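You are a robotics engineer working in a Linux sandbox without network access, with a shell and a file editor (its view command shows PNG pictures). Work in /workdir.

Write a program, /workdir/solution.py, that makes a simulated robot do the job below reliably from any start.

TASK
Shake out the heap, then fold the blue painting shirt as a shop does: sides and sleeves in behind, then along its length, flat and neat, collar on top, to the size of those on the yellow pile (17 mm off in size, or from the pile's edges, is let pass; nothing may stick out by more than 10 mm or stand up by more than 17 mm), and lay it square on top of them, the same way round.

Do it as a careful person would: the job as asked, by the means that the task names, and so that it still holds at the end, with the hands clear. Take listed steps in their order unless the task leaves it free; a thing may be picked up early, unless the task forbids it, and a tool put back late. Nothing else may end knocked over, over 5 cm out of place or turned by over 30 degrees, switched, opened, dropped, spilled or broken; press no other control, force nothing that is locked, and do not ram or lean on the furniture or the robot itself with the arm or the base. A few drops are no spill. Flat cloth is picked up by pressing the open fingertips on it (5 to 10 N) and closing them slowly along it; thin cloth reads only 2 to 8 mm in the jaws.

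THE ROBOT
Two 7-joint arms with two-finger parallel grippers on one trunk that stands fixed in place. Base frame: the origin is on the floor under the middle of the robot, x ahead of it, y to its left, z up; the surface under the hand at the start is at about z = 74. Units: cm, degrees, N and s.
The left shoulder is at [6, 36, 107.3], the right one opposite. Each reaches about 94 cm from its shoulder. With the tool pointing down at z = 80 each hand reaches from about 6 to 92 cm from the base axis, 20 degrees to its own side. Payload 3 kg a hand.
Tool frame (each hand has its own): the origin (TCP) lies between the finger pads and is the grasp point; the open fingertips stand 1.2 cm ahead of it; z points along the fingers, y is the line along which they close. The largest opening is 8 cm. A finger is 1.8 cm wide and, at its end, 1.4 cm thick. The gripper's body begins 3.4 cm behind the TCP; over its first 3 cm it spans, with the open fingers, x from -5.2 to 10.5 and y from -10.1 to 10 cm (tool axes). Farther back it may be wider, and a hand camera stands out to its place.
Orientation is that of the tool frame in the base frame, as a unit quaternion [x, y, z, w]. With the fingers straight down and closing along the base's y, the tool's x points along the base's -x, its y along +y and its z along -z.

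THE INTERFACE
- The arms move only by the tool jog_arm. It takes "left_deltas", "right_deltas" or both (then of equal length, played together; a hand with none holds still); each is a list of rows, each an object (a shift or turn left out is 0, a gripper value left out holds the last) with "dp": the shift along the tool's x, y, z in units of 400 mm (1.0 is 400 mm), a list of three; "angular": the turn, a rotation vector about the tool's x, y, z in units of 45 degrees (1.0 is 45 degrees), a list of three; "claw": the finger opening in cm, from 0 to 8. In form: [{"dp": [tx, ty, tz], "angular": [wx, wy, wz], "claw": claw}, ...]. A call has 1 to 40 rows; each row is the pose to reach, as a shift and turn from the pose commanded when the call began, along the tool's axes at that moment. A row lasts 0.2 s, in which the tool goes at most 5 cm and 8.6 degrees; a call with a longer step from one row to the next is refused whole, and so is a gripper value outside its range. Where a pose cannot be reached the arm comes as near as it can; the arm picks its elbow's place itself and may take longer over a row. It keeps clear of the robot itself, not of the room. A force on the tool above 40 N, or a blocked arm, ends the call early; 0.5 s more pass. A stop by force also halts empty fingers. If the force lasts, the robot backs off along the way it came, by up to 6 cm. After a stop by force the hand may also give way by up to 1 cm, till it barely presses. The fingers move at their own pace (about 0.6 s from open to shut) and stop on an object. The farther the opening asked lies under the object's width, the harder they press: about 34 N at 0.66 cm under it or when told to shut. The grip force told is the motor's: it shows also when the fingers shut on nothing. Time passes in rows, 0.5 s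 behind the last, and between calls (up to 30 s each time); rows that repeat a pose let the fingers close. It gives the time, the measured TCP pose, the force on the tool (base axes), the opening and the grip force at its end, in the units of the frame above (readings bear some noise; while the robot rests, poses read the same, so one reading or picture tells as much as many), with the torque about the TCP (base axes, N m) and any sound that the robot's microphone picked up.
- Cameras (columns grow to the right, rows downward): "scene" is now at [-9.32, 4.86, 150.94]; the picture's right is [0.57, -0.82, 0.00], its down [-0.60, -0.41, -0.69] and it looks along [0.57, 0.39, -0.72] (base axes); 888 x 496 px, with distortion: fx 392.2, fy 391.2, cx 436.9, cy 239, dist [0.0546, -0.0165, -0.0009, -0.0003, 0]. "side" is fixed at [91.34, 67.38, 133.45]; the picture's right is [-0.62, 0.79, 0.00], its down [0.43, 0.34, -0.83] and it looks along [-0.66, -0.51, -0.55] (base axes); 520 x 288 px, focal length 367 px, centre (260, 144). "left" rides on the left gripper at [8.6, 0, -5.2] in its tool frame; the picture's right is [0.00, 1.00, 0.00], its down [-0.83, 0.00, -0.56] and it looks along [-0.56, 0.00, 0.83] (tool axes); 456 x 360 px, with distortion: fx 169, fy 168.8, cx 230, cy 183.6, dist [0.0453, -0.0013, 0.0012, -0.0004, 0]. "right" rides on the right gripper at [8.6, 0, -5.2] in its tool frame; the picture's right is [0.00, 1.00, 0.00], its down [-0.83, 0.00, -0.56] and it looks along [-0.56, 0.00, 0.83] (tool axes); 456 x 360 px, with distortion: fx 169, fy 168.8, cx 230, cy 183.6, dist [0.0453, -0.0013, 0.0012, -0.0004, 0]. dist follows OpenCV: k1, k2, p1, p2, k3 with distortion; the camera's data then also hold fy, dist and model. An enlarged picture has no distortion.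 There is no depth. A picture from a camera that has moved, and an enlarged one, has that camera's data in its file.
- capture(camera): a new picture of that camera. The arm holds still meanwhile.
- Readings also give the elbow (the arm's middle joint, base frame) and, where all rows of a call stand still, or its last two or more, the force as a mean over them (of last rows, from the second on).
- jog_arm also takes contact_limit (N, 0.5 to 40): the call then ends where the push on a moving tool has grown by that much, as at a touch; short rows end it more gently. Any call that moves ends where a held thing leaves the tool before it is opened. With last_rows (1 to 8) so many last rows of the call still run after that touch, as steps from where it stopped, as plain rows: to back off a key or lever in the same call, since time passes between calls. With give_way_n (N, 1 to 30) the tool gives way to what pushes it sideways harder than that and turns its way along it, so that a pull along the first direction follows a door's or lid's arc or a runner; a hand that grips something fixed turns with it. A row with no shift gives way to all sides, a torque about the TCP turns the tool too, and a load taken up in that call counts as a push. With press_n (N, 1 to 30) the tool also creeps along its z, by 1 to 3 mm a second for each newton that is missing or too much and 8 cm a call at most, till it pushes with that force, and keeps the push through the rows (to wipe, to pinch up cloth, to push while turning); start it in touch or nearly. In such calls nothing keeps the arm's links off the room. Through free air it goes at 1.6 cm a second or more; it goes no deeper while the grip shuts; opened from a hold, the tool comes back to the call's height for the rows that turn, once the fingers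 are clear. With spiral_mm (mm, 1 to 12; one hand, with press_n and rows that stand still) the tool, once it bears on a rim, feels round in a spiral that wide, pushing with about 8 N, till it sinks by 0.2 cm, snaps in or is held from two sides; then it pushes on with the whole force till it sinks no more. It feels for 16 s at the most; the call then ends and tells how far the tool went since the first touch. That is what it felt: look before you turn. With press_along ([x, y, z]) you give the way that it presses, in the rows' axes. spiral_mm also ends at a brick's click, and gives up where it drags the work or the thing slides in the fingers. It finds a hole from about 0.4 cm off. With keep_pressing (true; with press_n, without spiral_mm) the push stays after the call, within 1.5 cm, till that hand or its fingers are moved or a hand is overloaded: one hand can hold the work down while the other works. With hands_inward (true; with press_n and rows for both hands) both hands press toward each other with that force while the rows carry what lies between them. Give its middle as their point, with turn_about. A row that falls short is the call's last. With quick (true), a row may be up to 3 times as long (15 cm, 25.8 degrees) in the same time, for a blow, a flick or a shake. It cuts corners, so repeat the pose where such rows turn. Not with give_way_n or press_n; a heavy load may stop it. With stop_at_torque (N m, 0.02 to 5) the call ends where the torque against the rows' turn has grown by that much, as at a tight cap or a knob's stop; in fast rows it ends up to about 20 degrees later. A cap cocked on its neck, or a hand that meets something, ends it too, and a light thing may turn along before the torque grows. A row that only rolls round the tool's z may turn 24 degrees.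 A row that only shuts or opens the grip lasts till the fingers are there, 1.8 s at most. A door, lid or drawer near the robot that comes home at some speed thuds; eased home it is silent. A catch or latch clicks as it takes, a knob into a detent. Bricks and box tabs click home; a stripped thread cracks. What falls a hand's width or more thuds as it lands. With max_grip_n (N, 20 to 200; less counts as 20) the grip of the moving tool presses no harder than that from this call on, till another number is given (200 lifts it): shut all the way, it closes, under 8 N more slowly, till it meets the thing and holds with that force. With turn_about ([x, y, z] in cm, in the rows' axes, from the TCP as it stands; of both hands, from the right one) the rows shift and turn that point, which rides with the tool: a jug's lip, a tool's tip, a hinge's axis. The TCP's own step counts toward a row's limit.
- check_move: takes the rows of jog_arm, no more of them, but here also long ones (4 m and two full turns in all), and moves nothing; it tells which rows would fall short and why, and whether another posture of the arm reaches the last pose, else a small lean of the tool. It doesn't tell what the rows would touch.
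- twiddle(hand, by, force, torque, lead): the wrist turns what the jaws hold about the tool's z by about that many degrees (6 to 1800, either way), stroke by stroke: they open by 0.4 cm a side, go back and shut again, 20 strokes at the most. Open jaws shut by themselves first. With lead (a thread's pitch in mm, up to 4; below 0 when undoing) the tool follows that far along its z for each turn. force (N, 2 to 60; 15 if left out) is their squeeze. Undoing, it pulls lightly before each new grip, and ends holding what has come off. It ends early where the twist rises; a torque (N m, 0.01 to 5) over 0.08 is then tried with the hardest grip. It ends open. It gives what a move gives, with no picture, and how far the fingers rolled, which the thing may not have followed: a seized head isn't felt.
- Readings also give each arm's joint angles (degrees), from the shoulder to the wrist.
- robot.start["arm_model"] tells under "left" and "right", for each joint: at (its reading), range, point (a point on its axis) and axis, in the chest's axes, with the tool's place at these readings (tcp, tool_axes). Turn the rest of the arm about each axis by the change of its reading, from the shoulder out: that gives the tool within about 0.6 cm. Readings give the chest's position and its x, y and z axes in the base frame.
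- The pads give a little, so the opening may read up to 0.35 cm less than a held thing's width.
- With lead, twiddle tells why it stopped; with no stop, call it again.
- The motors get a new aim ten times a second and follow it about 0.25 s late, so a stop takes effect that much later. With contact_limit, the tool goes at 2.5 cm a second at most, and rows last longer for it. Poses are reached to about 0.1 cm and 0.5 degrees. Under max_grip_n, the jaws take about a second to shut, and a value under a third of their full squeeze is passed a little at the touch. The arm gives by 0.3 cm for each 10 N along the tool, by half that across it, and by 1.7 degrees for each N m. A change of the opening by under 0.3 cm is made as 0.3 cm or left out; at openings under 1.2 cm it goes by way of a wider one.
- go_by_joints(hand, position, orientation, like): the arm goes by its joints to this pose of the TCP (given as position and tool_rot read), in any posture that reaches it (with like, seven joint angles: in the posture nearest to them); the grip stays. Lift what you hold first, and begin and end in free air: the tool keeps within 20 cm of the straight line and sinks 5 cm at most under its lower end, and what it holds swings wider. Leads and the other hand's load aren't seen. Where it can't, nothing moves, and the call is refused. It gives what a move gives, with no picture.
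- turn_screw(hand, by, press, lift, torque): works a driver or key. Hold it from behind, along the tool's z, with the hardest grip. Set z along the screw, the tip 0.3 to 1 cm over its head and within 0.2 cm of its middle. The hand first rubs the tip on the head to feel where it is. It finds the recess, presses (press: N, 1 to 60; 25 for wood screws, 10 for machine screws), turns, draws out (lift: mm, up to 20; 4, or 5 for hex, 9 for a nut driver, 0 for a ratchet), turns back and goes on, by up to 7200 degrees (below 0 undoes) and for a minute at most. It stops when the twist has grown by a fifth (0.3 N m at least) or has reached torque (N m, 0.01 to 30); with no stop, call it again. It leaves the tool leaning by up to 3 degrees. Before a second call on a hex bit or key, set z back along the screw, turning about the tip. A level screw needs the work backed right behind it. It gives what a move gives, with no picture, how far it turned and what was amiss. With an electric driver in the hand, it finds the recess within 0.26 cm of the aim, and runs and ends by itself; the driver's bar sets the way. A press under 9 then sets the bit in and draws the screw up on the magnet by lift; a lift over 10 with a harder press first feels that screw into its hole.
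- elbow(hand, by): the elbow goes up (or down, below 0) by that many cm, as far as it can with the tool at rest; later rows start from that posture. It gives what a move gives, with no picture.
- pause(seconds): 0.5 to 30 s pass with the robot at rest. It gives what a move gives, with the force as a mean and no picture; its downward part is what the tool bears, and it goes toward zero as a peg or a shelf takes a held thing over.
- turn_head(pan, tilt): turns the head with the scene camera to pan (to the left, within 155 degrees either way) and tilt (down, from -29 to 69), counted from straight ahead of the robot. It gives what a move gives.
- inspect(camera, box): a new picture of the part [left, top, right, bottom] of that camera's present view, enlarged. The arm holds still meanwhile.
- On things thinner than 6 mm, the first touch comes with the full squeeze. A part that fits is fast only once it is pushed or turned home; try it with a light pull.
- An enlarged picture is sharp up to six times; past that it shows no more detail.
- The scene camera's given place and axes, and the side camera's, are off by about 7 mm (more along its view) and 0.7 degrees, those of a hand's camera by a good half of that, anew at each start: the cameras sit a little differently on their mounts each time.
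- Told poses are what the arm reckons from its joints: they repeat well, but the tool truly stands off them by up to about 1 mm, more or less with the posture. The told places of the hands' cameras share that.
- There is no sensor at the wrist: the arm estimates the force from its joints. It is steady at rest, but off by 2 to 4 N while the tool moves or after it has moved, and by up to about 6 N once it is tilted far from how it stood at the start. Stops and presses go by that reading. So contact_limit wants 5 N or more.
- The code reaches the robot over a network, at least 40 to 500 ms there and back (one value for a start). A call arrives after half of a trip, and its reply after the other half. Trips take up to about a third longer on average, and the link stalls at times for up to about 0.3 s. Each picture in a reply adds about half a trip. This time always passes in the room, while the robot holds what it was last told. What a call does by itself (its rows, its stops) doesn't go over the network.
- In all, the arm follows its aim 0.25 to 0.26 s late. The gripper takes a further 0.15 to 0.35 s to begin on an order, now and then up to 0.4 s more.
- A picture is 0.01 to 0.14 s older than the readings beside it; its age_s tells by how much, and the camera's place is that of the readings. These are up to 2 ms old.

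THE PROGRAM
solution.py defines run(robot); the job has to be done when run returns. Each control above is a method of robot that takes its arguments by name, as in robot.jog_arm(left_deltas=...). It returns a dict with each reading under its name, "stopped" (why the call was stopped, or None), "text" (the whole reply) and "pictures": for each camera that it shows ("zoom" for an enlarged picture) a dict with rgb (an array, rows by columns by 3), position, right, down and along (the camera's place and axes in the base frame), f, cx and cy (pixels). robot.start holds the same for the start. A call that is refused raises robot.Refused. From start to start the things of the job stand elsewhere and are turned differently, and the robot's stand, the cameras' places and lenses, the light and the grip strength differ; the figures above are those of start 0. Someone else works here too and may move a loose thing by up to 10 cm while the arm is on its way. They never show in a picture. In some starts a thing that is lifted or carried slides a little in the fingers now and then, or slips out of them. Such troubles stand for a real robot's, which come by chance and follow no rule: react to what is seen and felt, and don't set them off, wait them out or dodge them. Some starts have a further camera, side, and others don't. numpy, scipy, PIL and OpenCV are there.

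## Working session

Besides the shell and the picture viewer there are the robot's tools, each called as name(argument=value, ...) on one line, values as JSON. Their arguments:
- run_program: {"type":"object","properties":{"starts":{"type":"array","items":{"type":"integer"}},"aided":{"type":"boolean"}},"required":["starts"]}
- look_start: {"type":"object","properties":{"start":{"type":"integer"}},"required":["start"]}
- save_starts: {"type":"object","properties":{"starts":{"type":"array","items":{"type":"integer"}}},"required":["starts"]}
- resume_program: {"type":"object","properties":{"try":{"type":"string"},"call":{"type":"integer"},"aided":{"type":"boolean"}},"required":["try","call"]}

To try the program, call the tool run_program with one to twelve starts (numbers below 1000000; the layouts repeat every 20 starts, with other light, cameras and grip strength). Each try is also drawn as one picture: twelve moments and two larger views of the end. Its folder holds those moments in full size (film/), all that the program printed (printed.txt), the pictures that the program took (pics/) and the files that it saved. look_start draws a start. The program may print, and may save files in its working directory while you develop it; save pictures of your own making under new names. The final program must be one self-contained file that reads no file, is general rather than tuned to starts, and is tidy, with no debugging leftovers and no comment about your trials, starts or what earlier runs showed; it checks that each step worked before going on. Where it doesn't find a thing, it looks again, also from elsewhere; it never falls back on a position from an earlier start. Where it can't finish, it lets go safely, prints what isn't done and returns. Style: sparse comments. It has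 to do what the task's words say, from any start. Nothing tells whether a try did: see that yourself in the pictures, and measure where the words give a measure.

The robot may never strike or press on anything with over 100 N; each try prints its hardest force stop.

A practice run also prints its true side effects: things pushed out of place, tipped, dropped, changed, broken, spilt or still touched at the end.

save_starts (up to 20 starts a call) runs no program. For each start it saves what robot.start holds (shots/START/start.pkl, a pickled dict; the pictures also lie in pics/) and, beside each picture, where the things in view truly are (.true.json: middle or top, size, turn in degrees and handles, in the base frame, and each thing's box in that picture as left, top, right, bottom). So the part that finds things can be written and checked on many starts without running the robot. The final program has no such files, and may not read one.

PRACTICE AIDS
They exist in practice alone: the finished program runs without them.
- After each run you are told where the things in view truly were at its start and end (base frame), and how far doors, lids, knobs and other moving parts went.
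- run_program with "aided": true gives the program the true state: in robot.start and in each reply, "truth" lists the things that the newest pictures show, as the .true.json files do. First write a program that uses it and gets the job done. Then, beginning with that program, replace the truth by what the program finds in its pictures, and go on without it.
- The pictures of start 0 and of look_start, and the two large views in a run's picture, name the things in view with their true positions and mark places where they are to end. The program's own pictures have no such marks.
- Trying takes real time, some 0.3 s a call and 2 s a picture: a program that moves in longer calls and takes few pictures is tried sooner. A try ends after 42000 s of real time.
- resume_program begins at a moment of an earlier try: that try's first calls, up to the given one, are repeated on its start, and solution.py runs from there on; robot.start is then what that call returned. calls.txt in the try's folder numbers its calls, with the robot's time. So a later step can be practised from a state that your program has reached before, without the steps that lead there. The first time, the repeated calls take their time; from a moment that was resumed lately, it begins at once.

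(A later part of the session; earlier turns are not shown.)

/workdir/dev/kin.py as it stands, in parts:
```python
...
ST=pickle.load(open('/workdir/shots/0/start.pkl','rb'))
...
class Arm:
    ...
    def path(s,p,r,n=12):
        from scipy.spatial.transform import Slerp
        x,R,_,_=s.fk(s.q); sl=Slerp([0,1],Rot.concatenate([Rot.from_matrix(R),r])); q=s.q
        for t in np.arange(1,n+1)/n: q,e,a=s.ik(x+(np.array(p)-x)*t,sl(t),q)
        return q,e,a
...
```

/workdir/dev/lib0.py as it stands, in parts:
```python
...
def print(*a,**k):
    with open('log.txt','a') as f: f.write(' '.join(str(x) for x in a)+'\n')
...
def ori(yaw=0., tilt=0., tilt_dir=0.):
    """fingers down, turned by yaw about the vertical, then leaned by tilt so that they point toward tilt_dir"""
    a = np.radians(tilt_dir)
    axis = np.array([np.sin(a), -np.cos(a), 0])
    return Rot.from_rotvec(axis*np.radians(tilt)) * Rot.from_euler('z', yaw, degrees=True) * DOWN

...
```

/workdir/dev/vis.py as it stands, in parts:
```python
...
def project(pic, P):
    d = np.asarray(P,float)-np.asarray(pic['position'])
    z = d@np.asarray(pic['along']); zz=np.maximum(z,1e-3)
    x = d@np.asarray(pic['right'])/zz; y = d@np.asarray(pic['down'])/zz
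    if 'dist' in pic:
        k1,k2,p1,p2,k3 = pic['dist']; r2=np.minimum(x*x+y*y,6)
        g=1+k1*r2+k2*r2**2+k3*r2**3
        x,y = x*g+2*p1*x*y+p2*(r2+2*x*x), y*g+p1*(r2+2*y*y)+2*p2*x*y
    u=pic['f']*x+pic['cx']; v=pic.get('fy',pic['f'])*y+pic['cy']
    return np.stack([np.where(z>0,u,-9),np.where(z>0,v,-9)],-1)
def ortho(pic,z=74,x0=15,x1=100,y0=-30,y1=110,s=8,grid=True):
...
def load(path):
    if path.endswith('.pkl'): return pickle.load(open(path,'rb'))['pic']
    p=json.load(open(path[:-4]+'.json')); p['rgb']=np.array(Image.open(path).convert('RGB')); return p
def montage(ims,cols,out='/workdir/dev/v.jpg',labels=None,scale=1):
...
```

```bash
cd /workdir/dev; cat > tone.py <<'E'
from vis import *
R='/workdir/runs/'
for k in range(12):
    out=[]
    for f in ('t3z','t1'):
        im=ortho(load(R+f'003_start{k}/{f}.pkl'),74.4,15,90,0,85,5,grid=False).astype(float)
        X,Y=np.meshgrid(90-np.arange(75*5)/5,85-np.arange(85*5)/5,indexing='ij')
        ok=im.sum(2)>0; lb=np.log((im[...,2]+8)/(im[...,0]+8)); gr=np.log((im[...,1]+8)/(im[...,0]+8))
        t=ok&(X>37); m=np.median(lb[t&(abs(lb)<.4)]); g=np.median(gr[t&(abs(lb)<.4)])
        sh=t&(lb>m+.45); pl=ok&(X<31)&(lb>m+.15); ye=t&(lb<m-.6)&(Y<25); fl=ok&(X<31)&(lb<m-.6)
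        f=lambda a,mk:np.round(np.percentile(a[mk],[5,50,95]),2) if mk.sum()>20 else None
        out.append(f'tab {m:.2f} shirt {f(lb-m,sh)} B {f(im[...,2],sh)} plat {f(lb-m,pl)} B {f(im[...,2],pl)} yel {f(lb-m,ye)} gr {f(gr-g,ye)} floor gr {f(gr-g,fl)}')
    print(k,out[0]); print('  ',out[1])
E
python tone.py
```

```text
0 tab 0.16 shirt [0.52 0.72 0.92] B [167. 221. 243.] plat [0.16 0.4  0.6 ] B [17. 32. 57.] yel [-1.76 -0.89 -0.73] gr [-0.25 -0.17 -0.15] floor gr [-0.34 -0.29 -0.26]
   tab 0.11 shirt [0.55 0.86 1.56] B [ 59.25 186.   255.  ] plat [0.18 0.51 0.58] B [37. 50. 89.] yel [-0.98 -0.68 -0.61] gr [-0.2  -0.09 -0.07] floor gr [-0.34 -0.29 -0.25]
1 tab 0.06 shirt [0.55 0.77 1.15] B [105. 184. 213.] plat [0.16 0.4  0.61] B [13. 27. 55.] yel [-1.91 -0.95 -0.78] gr [-0.27 -0.17 -0.14] floor gr [-0.35 -0.3  -0.26]
   tab 0.02 shirt [0.64 0.93 1.59] B [ 68. 151. 193.] plat [0.18 0.51 0.62] B [25. 34. 62.] yel [-1.16 -0.8  -0.66] gr [-0.23 -0.16 -0.14] floor gr [-0.36 -0.3  -0.25]
2 tab 0.01 shirt [0.56 0.74 0.93] B [152. 219. 242.] plat [0.17 0.26 0.34] B [17. 27. 40.] yel [-2.1  -0.79 -0.66] gr [-0.27 -0.15 -0.12] floor gr [-0.35 -0.31 -0.27]
   tab 0.09 shirt [0.51 0.8  1.4 ] B [ 61. 163. 228.] plat [0.16 0.35 0.4 ] B [27. 33. 65.] yel [-0.92 -0.67 -0.62] gr [-0.19 -0.15 -0.14] floor gr [-0.37 -0.31 -0.26]
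3 tab 0.04 shirt [0.62 0.75 0.85] B [182. 213. 233.] plat [0.16 0.25 0.35] B [ 8. 22. 33.] yel [-1.9  -0.95 -0.79] gr [-0.26 -0.17 -0.12] floor gr [-0.37 -0.32 -0.26]
   tab 0.00 shirt [0.56 0.86 1.23] B [ 74. 160. 219.] plat [0.16 0.33 0.44] B [21. 30. 67.] yel [-1.07 -0.78 -0.67] gr [-0.22 -0.16 -0.15] floor gr [-0.36 -0.31 -0.25]
4 tab -0.08 shirt [0.67 0.83 1.01] B [122. 179. 203.] plat [0.16 0.24 0.35] B [ 5. 17. 23.] yel [-2.12 -0.92 -0.76] gr [-0.26 -0.15 -0.12] floor gr [-0.34 -0.29 -0.24]
   tab -0.07 shirt [0.62 1.01 1.71] B [ 64. 145. 207.] plat [0.16 0.31 0.48] B [17. 26. 59.] yel [-1.12 -0.79 -0.65] gr [-0.21 -0.13 -0.11] floor gr [-0.34 -0.29 -0.23]
5 tab -0.01 shirt [0.69 0.78 0.91] B [127. 163. 178.] plat [0.16 0.27 0.42] B [ 6. 13. 19.] yel [-1.88 -0.93 -0.76] gr [-0.25 -0.16 -0.14] floor gr [-0.35 -0.3  -0.25]
   tab -0.08 shirt [0.57 0.97 1.59] B [ 82. 155. 200.] plat [0.17 0.35 0.45] B [21. 29. 64.] yel [-1.05 -0.71 -0.63] gr [-0.21 -0.13 -0.1 ] floor gr [-0.36 -0.3  -0.25]
6 tab 0.11 shirt [0.55 0.75 0.99] B [137. 193. 216.] plat [0.18 0.34 0.54] B [ 9. 20. 33.] yel [-2.16 -0.97 -0.75] gr [-0.29 -0.18 -0.15] floor gr [-0.37 -0.31 -0.27]
   tab 0.08 shirt [0.53 0.89 1.71] B [ 38. 136. 216.] plat [0.18 0.39 0.52] B [25.3 36.  68. ] yel [-1.07 -0.82 -0.71] gr [-0.21 -0.16 -0.14] floor gr [-0.38 -0.32 -0.26]
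7 tab 0.04 shirt [0.58 0.72 1.03] B [105. 181. 200.] plat [0.16 0.35 0.5 ] B [ 8. 17. 33.] yel [-2.19 -1.17 -0.83] gr [-0.27 -0.2  -0.16] floor gr [-0.36 -0.31 -0.26]
   tab 0.05 shirt [0.54 0.86 1.4 ] B [ 79. 163. 206.] plat [0.16 0.42 0.5 ] B [26. 34. 72.] yel [-1.48 -0.72 -0.66] gr [-0.25 -0.16 -0.14] floor gr [-0.36 -0.31 -0.25]
8 tab -0.01 shirt [0.6  0.77 0.93] B [131. 193. 221.] plat [0.26 0.44 0.7 ] B [11. 25. 48.] yel [-1.77 -0.9  -0.74] gr [-0.24 -0.15 -0.13] floor gr [-0.33 -0.29 -0.24]
   tab -0.05 shirt [0.53 0.94 1.72] B [ 31. 137. 198.] plat [0.21 0.58 0.69] B [23. 33. 60.] yel [-0.91 -0.76 -0.67] gr [-0.18 -0.15 -0.13] floor gr [-0.34 -0.29 -0.24]
9 tab 0.02 shirt [0.67 0.8  0.97] B [136. 175. 195.] plat [0.16 0.23 0.36] B [ 6.  16.  22.5] yel [-1.92 -1.   -0.76] gr [-0.26 -0.18 -0.15] floor gr [-0.38 -0.32 -0.27]
   tab 0.07 shirt [0.6  0.91 1.59] B [ 78. 157. 194.] plat [0.17 0.36 0.49] B [18. 25. 53.] yel [-1.26 -0.86 -0.67] gr [-0.23 -0.17 -0.15] floor gr [-0.39 -0.33 -0.26]
10 tab 0.04 shirt [0.6  0.8  1.18] B [106. 175. 206.] plat [0.16 0.25 0.37] B [ 8. 16. 25.] yel [-2.1  -0.99 -0.79] gr [-0.26 -0.18 -0.16] floor gr [-0.39 -0.34 -0.29]
   tab 0.12 shirt [0.62 0.96 1.69] B [ 61. 141. 191.] plat [0.16 0.39 0.46] B [21. 30. 64.] yel [-1.19 -0.88 -0.7 ] gr [-0.22 -0.18 -0.15] floor gr [-0.4  -0.34 -0.27]
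11 tab 0.10 shirt [0.67 0.8  1.06] B [143. 209. 234.] plat [0.16 0.32 0.53] B [11. 23. 48.] yel [-2.25 -1.06 -0.81] gr [-0.28 -0.19 -0.15] floor gr [-0.36 -0.31 -0.26]
   tab 0.05 shirt [0.53 0.85 1.47] B [ 89. 188. 225.] plat [0.17 0.4  0.52] B [26. 37. 74.] yel [-1.46 -0.81 -0.69] gr [-0.24 -0.16 -0.13] floor gr [-0.37 -0.32 -0.26]
```

```bash
cd /workdir/dev; python - <<'E'
import pickle,numpy as np
from kin import *
from lib0 import ori
print(ST['arm_model']['left']['range'])
def stretch(S,p,r):
    axis=r.apply([0,0,1]); arm=p-21*axis-S; al=arm@axis
    return np.hypot(np.linalg.norm(arm-al*axis)-8.8,al)
R=Arm('right'); S=np.array([6,-36,107.3])
for z in (75.2,100,120):
    out=[]
    for tilt in (0,15,30,45,60):
        for rad in np.arange(95,50,-.5):
            a=np.radians(55); p=np.array([6+rad*np.cos(a),-36+rad*np.sin(a),z]); r=ori(55,tilt,55)
            if stretch(S,p,r)>74: continue
            q,e,an=R.path(p,r,4)
            if e<.1 and an<.3: break
        out.append((rad,round(stretch(S,p,r),1)))
    print(z,[(float(a),float(b)) for a,b in out])
print(stretch(S,np.array([38.5,41.5,75.8]),ori(33.5,22,33.5)),stretch(S,np.array([60,28.9,75.8]),ori(77.5,22,77.5)))
E
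python -c "
from vis import *
ims=[ortho(pickle.load(open(f'/workdir/shots/{k}/start.pkl','rb'))['pictures']['right'],78.2,35,85,-20,30,8) for k in (0,1,3,5,9,12,13,18)]
montage(ims,4)"
```

```text
[[-164.0, 164.0], [-99.0, 99.0], [-164.0, 164.0], [6.0, 174.0], [-164.0, 164.0], [-33.0, 179.0], [-209.0, 119.0]]
75.2 [(79.5, 71.6), (84.0, 71.5), (87.5, 71.8), (88.5, 71.4), (88.0, 71.6)]
100 [(79.5, 72.0), (85.0, 71.9), (89.5, 71.7), (92.5, 71.4), (94.0, 71.6)]
120 [(72.5, 72.1), (79.0, 71.9), (85.0, 71.9), (89.5, 71.7), (92.5, 71.6)]
70.74016825272372 70.76363481915617
```

View /workdir/dev/v.jpg

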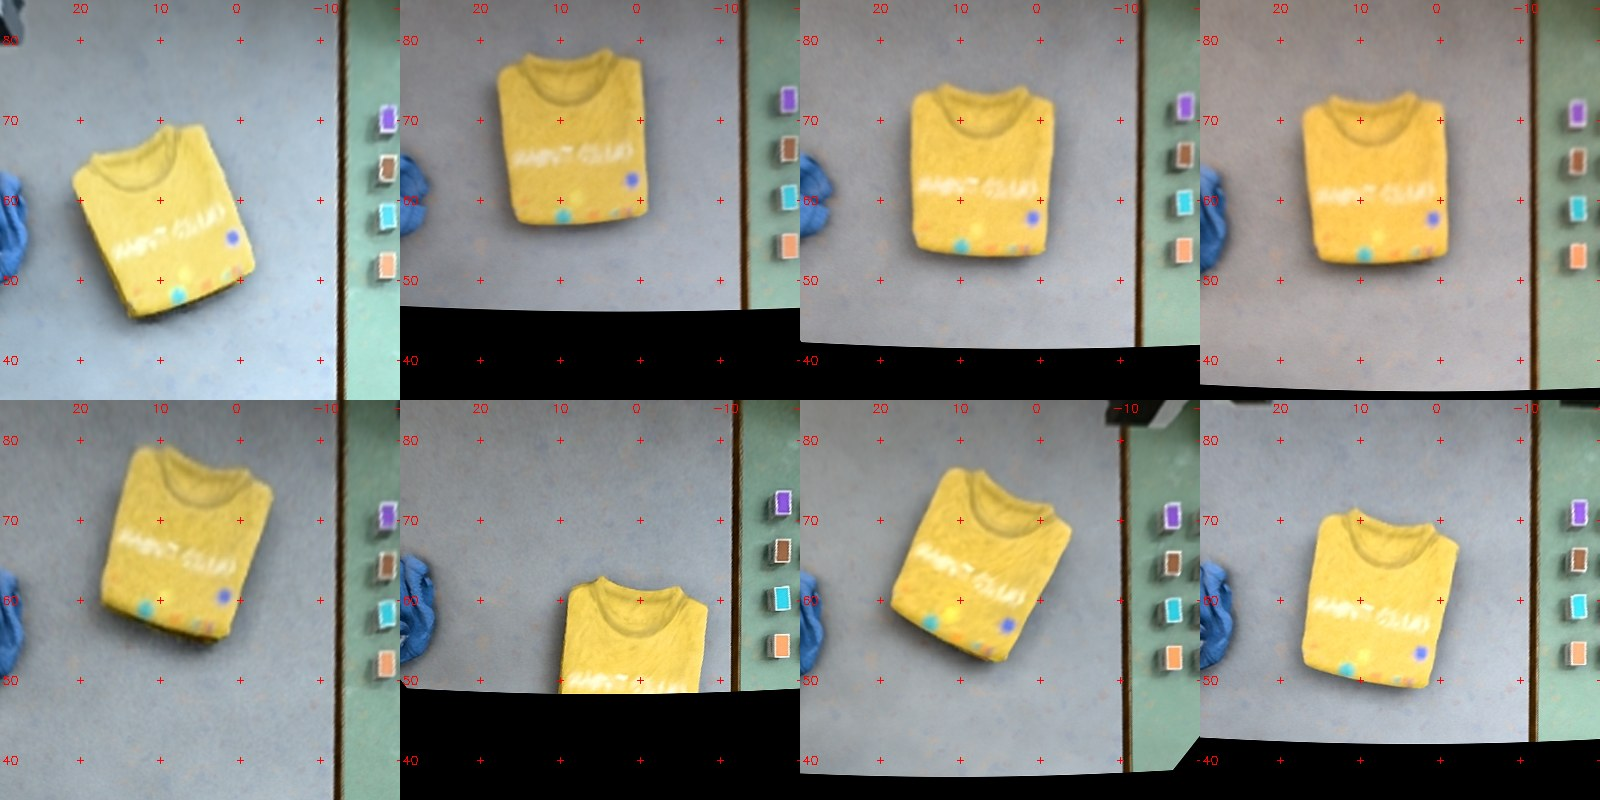

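```bash
mkdir -p /workdir/src; cd /workdir/src; cat > a_head.py <<'E'
"""Shakes out the blue shirt, folds it like the yellow ones and lays it on their pile.

Lengths are in cm and angles in degrees, in the base frame. A hand's pose is the array
[x, y, z, yaw, lean_x, lean_y, opening]: at yaw 0 the fingers close along y and the camera is
toward -x; the lean points where the fingers point, and its length is their tilt.
"""
from itertools import product

import cv2
import numpy as np
from scipy import ndimage as ndi
from scipy.spatial.transform import Rotation

TABLE = 74.0
TIME_LIMIT = 520
HANDS = ('left', 'right')
SHOULDER = {'left': np.array([6, 36, 107.3]), 'right': np.array([6, -36, 107.3])}
DOWN = Rotation.from_quat([0, 1, 0, 0])
HAND_CAMERA = np.array([8.6, 0, -5.2])
HAND_HULL = np.array([[10.4, 2, -3.9], [10.4, -2, -3.9], [3, 10, -3.7], [3, -10, -3.7],
                      [-3, 10, -3.7], [-3, -10, -3.7], [-5.2, 0, -3.4]])
PARK = np.array([62., -20, 100, 20, 0, 0, 8])
WORK_AREA = np.array([60., 42])
CELL = 0.2
GRID = np.stack(np.meshgrid(np.arange(24, 104, CELL), np.arange(-24, 92, CELL), indexing='ij'), -1)


class Setback(Exception):
    """A step did not come out as planned."""


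def unit(angle):
    return np.array([np.cos(np.radians(angle)), np.sin(np.radians(angle))])


def heading(vector):
    return np.degrees(np.arctan2(vector[1], vector[0]))


def near(angle, middle, period=360):
    return (angle - middle + period / 2) % period - period / 2 + middle


def norm(vector):
    return np.linalg.norm(vector, axis=-1)


E
cat > b_vision.py <<'E'
# ---------------------------------------------------------------- seeing

def project(picture, points):
    offset = points - np.asarray(picture['position'])
    depth = offset @ picture['along']
    x, y = (offset @ picture[axis] / np.maximum(depth, 1e-3) for axis in ('right', 'down'))
    k1, k2, p1, p2, k3 = picture.get('dist', np.zeros(5))
    r2 = np.minimum(x * x + y * y, 4)
    gain = 1 + r2 * (k1 + r2 * (k2 + r2 * k3))
    x, y = (x * gain + 2 * p1 * x * y + p2 * (r2 + 2 * x * x),
            y * gain + 2 * p2 * x * y + p1 * (r2 + 2 * y * y))
    pixels = np.stack([picture['f'] * x + picture['cx'],
                       picture.get('fy', picture['f']) * y + picture['cy']], -1)
    return np.where(depth[..., None] > 0, pixels, -9).astype(np.float32)


def from_above(picture, height, grid=GRID):
    """Log colours of a level plane, and where the picture shows it."""
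    pixels = project(picture, np.dstack([grid, np.full(grid.shape[:2], height)]))
    seen = ((pixels >= 0) & (pixels <= np.array(picture['rgb'].shape[1::-1]) - 1)).all(-1)
    rgb = cv2.GaussianBlur(picture['rgb'], (0, 0), 0.7)
    rgb = cv2.remap(rgb, pixels, None, cv2.INTER_LINEAR, borderMode=cv2.BORDER_REPLICATE)
    return np.log(rgb.astype(np.float32) + 8), seen


def balanced(colours, where):
    """Log colours relative to the grey of the table."""
    grey = where & (np.ptp(colours, axis=-1) < 0.3)
    return colours - np.median(colours[grey if grey.any() else where], axis=0)


def patches(mask):
    labels, count = ndi.label(mask)
    sizes = np.bincount(labels.ravel(), minlength=count + 1)
    sizes[0] = 0
    return labels, sizes


def count_spots(cloth):
    return int((patches(ndi.binary_fill_holes(cloth) & ~cloth)[1] >= 4).sum())


def find_table_front(picture):
    colours, seen = from_above(picture, TABLE)
    step = norm(colours[2:] - colours[:-2]) * (seen[2:] & seen[:-2])
    rows = GRID[1:-1, 0, 0]
    strength = np.median(step[:, seen[np.searchsorted(rows, 40)]], axis=1)
    return rows[np.argmax(strength * (rows < 45))]


def find_cloth(picture, colour, front, height=TABLE + 0.3):
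    """The largest blue or yellow cloth on the table, or None."""
    colours, seen = from_above(picture, height)
    on_table = seen & (GRID[..., 0] > front + 0.5)
    if not on_table.any():
        return None
    colours = balanced(colours, on_table)
    red, green, blue = np.moveaxis(colours, -1, 0)
    if colour == 'blue':
        plain = seen & (blue - red > 0.38) & (blue > green) & (blue > np.where(on_table, -1.7, -0.6))
    else:
        plain = on_table & (red - blue > 0.42) & (red - green < 0.3) & (red > -0.9)
    labels, sizes = patches(ndi.binary_opening(plain, iterations=2))
    if sizes.max() * CELL ** 2 < 60:
        return None
    body = labels == sizes.argmax()
    # Printed spots on the rim belong to the cloth.
    labels, sizes = patches(on_table & ~plain & (np.ptp(colours, axis=-1) > 0.25) & (colours.max(-1) > -0.5))
    spots = (sizes * CELL ** 2 < 9)[labels] & (labels > 0)
    whole = ndi.binary_closing(body | spots | plain & ndi.binary_dilation(body, iterations=3))
    whole = ndi.binary_fill_holes(ndi.binary_propagation(body, mask=ndi.binary_opening(whole) | body))
    return Shape(whole, whole & plain, seen)


class Shape:
    """A cloth seen from above; its outline runs counter-clockwise in even steps."""
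    STEP = 0.25

    def __init__(self, mask, plain, seen):
        self.mask, self.plain = mask, plain
        self.points = GRID[mask]
        self.centre = self.points.mean(0)
        self.cut_off = (ndi.binary_dilation(mask, iterations=2) & ~seen & (GRID[..., 0] > 36)).any()
        contour = max(cv2.findContours(mask.astype(np.uint8), cv2.RETR_EXTERNAL, cv2.CHAIN_APPROX_NONE)[0], key=len)
        line = ndi.gaussian_filter1d(GRID[contour[:, 0, 1], contour[:, 0, 0]], 1, axis=0, mode='wrap')
        if cv2.contourArea(line.astype(np.float32), True) < 0:
            line = line[::-1]
        line = np.vstack([line, line[:1]])
        run = np.r_[0, np.cumsum(norm(np.diff(line, axis=0)))]
        line = np.stack([np.interp(np.arange(0, run[-1], self.STEP), run, c) for c in line.T], -1)
        tangent = np.roll(line, -3, 0) - np.roll(line, 3, 0)
        self.normal = tangent[:, ::-1] * [1, -1] / np.maximum(norm(tangent), 1e-6)[:, None]
        self.outline = line + self.normal * CELL / 2

    def covers(self, points):
        cells = np.round((points - GRID[0, 0]) / CELL).astype(int)
        cells = np.clip(cells, 0, np.array(self.mask.shape) - 1)
        return self.mask[cells[..., 0], cells[..., 1]]

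    def rim(self, inside, way):
        """Where a line from a point of the cloth leaves it for good."""
        line = inside + np.arange(0, 40, 0.1)[:, None] * way
        hits = np.nonzero(self.covers(line))[0]
        if not len(hits):
            raise Setback('the shirt does not lie as expected')
        return line[hits[-1]]

    def farthest(self, way):
        return self.outline[np.argmax(self.outline @ way)]

    def side(self, facing):
        """The straight side that faces about this way: a point on it and the way it truly faces."""
        for _ in range(2):
            out = unit(facing)
            points = self.outline[(self.normal @ out > 0.92) & ((self.outline - self.centre) @ out > 0)]
            if len(points) < 20:
                raise Setback('the cloth has no straight side')
            line = cv2.fitLine(points.astype(np.float32), cv2.DIST_HUBER, 0.2, 0.01, 0.01).ravel()
            facing = near(heading(line) + 90, facing, 180)
        return line[2:].astype(float), facing

    def tip(self, score, front):
        """The outline's best point on the table, and the way into the cloth from there."""
        tip = self.outline[np.argmax(score(self.outline) - 100 * (self.outline[:, 0] < front + 1))]
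        return tip, heading(self.points[norm(self.points - tip) < 5].mean(0) - tip)


class Collar:
    """Two points of an outline taken as the corners of the collar, with the shoulders beside them."""

    def __init__(self, shape, first, last):
        line = np.roll(shape.outline, -first, 0)
        count = (last - first) % len(line)
        a, b = line[0], line[count]
        width = norm(b - a)
        self.middle, self.facing = (a + b) / 2, heading(b - a) - 90
        up, across = unit(self.facing), unit(self.facing + 90)
        depth = (a - line[:count + 1]) @ up
        bow = np.sin(np.linspace(0, np.pi, count + 1)) ** 0.7
        dip = depth @ bow / (bow @ bow)
        self.back = self.middle - up * dip
        self.misfit = ((width - 9.6) / 1.1) ** 2 + ((dip - 1.3) / 0.5) ** 2 + np.mean((depth - dip * bow) ** 2) / 0.03
        behind = self.middle - np.array([[4, 0], [8, 0], [8, 5], [8, -5], [12, 0]]) @ [up, across]
        self.misfit += 10 * (~shape.covers(behind)).sum()
        self.grips, self.flanks = [], []
        for flank, out in ((line[:-45:-1], -across), (line[count:count + 44], across)):
            end = 14
            while end < 36 and self.bulge(flank[5:end + 3]) < 0.6:
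                end += 1
            way = (flank[end] - flank[5]) / norm(flank[end] - flank[5])
            slope = heading([way @ out, -way @ up])
            step = (self.middle - flank[8]) @ up
            self.misfit += ((slope - 24) / 14) ** 2 + ((step - 1.4) / 0.7) ** 2
            self.grips.append(flank[end - 1] - 1.2 * (up * (way @ out) - out * (way @ up)))
            self.flanks.append(norm(flank[end - 1] - flank[0]))
        self.span = width - 0.8 + 0.87 * sum(self.flanks)

    @staticmethod
    def bulge(line):
        return np.abs((line - line[0]) @ unit(heading(line[-1] - line[0]) + 90)).max()


def find_collar(shape, flank, misfit):
    """The best collar whose shoulders run straight for this length, or None."""
    before, after = np.roll(shape.normal, 3, 0), np.roll(shape.normal, -3, 0)
    bend = np.arctan2(before[:, 0] * after[:, 1] - before[:, 1] * after[:, 0], (before * after).sum(1))
    corners = np.nonzero((bend > 0.4) & (bend == ndi.maximum_filter1d(bend, 9, mode='wrap')))[0]
    found = [Collar(shape, first, last) for first, last in product(corners, corners)
             if 7.5 < (last - first) % len(bend) * shape.STEP < 14]
    found = [collar for collar in found if collar.misfit < misfit and min(collar.flanks) >= flank]
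    return min(found, key=lambda collar: collar.misfit, default=None)


def find_height(pictures, shape):
    """The height at which two pictures agree about the print on a cloth."""
    inner = GRID[ndi.binary_erosion(shape.mask, iterations=8)][None, ::3]
    heights = TABLE + np.arange(1, 12, 0.1)
    match = []
    for height in heights:
        tones = [from_above(picture, height, inner)[0][0] @ [-1, 0, 1] for picture in pictures]
        match.append(np.corrcoef(*tones)[0, 1])
    return heights[np.nanargmax(match)]


class Pile:
    """The top yellow shirt; `facing` points from its fold to its collar."""

    def __init__(self, shape, top):
        self.top = top
        self.hull = cv2.convexHull(shape.outline.astype(np.float32))
        _, (a, b), angle = cv2.minAreaRect(self.hull)
        facing = angle if a > b else angle + 90
        facing = (shape.side(facing - 90)[1] + shape.side(facing + 90)[1]) / 2
        printed = GRID[ndi.binary_erosion(shape.mask, iterations=3) & ~shape.plain]
        if len(printed) and (printed.mean(0) - shape.centre) @ unit(facing) > 0:
            facing += 180
        self.facing = near(facing, 0)
        axes = np.array([unit(self.facing), unit(self.facing + 90)])
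        local = shape.outline @ axes.T
        self.length, self.width = np.ptp(local, axis=0)
        self.centre = np.array([(local[:, 0].min() + local[:, 0].max()) / 2, shape.centre @ axes[1]]) @ axes

    def distance(self, point):
        return -cv2.pointPolygonTest(self.hull, (float(point[0]), float(point[1])), True)


E
cat > tv.py <<'E'
import sys,glob,time; sys.path.insert(0,'/workdir/dev')
exec(open('/workdir/src/a_head.py').read()+open('/workdir/src/b_vision.py').read())
from vis import load,ortho,montage
def draw(pic,sh,marks=(),z=74.3,x0=25,x1=95,y0=0,y1=85,s=5,lines=()):
    im=ortho(pic,z,x0,x1,y0,y1,s); f=lambda p:(int(round((y1-p[1])*s)),int(round((x1-p[0])*s)))
    if sh is not None:
        for p in sh.outline[::2]: cv2.circle(im,f(p),0,(255,255,0))
    for p in marks: cv2.circle(im,f(p),3,(255,0,255),-1)
    for a,b in lines: cv2.line(im,f(a),f(b),(0,255,0))
    return im
if __name__=='__main__':
    R='/workdir/runs/'
    fs=[f'003_start{k}/t3z' for k in range(12)]+['004_start9/flat','005_start9/flat','006_start9/flat','007_start9/flat0','007_start9/flat','009_start9/A','011_start9/B','005_start9/strip']
    ims=[]
    for f in fs:
        pic=load(R+f+'.pkl'); t=time.time(); sh=find_cloth(pic,'blue',34.5); c=find_collar(sh,0,60); t=time.time()-t
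        print(f,round(find_table_front(pic),1),round(t,2),sh.cut_off,count_spots(sh.plain),c and (round(c.misfit,1),np.round(c.flanks,1),round(c.span,1),round(norm(c.grips[0]-c.grips[1]),1)))
        ims.append(draw(pic,sh,c.grips+[c.middle,c.back] if c else []))
    montage(ims,5,labels=fs)
E
python tv.py
```

```text
003_start0/t3z 34.6 0.3 True 10 (np.float64(10.0), array([8.3, 7.7]), np.float64(20.3), np.float64(20.1))
003_start1/t3z 35.0 0.15 True 0 (np.float64(15.4), array([5.3, 5.2]), np.float64(15.7), np.float64(16.2))
003_start2/t3z 35.4 0.15 False 3 (np.float64(16.3), array([5.2, 2.6]), np.float64(13.5), np.float64(12.9))
003_start3/t3z 33.8 0.13 True 3 None
003_start4/t3z 35.0 0.13 False 0 (np.float64(29.8), array([3. , 8.7]), np.float64(22.3), np.float64(16.7))
003_start5/t3z 31.4 0.14 False 1 (np.float64(1.1), array([8.6, 8.6]), np.float64(24.2), np.float64(24.2))
003_start6/t3z 34.6 0.16 False 9 (np.float64(14.8), array([8.5, 4. ]), np.float64(19.8), np.float64(17.5))
003_start7/t3z 33.6 0.13 True 1 (np.float64(17.1), array([6.6, 8.7]), np.float64(22.5), np.float64(23.7))
003_start8/t3z 34.8 0.14 False 0 (np.float64(17.2), array([4.1, 7.6]), np.float64(19.8), np.float64(20.4))
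003_start9/t3z 34.6 0.13 False 2 (np.float64(1.7), array([8.7, 8.6]), np.float64(24.2), np.float64(24.3))
003_start10/t3z 34.2 0.14 False 6 (np.float64(19.0), array([6.3, 4.8]), np.float64(15.6), np.float64(14.6))
003_start11/t3z 34.4 0.22 False 2 (np.float64(8.3), array([8.4, 8.7]), np.float64(24.2), np.float64(26.0))
004_start9/flat 34.6 0.14 False 11 (np.float64(5.7), array([8.7, 8.5]), np.float64(23.1), np.float64(23.3))
005_start9/flat 34.4 0.14 True 12 (np.float64(2.6), array([8.7, 8.6]), np.float64(23.3), np.float64(24.1))
006_start9/flat 34.6 0.14 False 2 (np.float64(24.9), array([5.2, 7.9]), np.float64(21.8), np.float64(18.8))
007_start9/flat0 33.6 0.2 False 0 (np.float64(1.5), array([8.6, 8.6]), np.float64(24.0), np.float64(24.7))
007_start9/flat 39.2 0.21 False 0 (np.float64(5.9), array([8.6, 8.7]), np.float64(21.8), np.float64(22.8))
009_start9/A 37.4 0.19 True 0 (np.float64(2.0), array([6.2, 8.7]), np.float64(21.0), np.float64(21.6))
011_start9/B 39.0 0.19 False 0 (np.float64(1.8), array([5.9, 5.1]), np.float64(17.6), np.float64(18.5))
005_start9/strip 34.6 0.16 True 7 (np.float64(4.9), array([5. , 8.6]), np.float64(20.6), np.float64(20.2))
```

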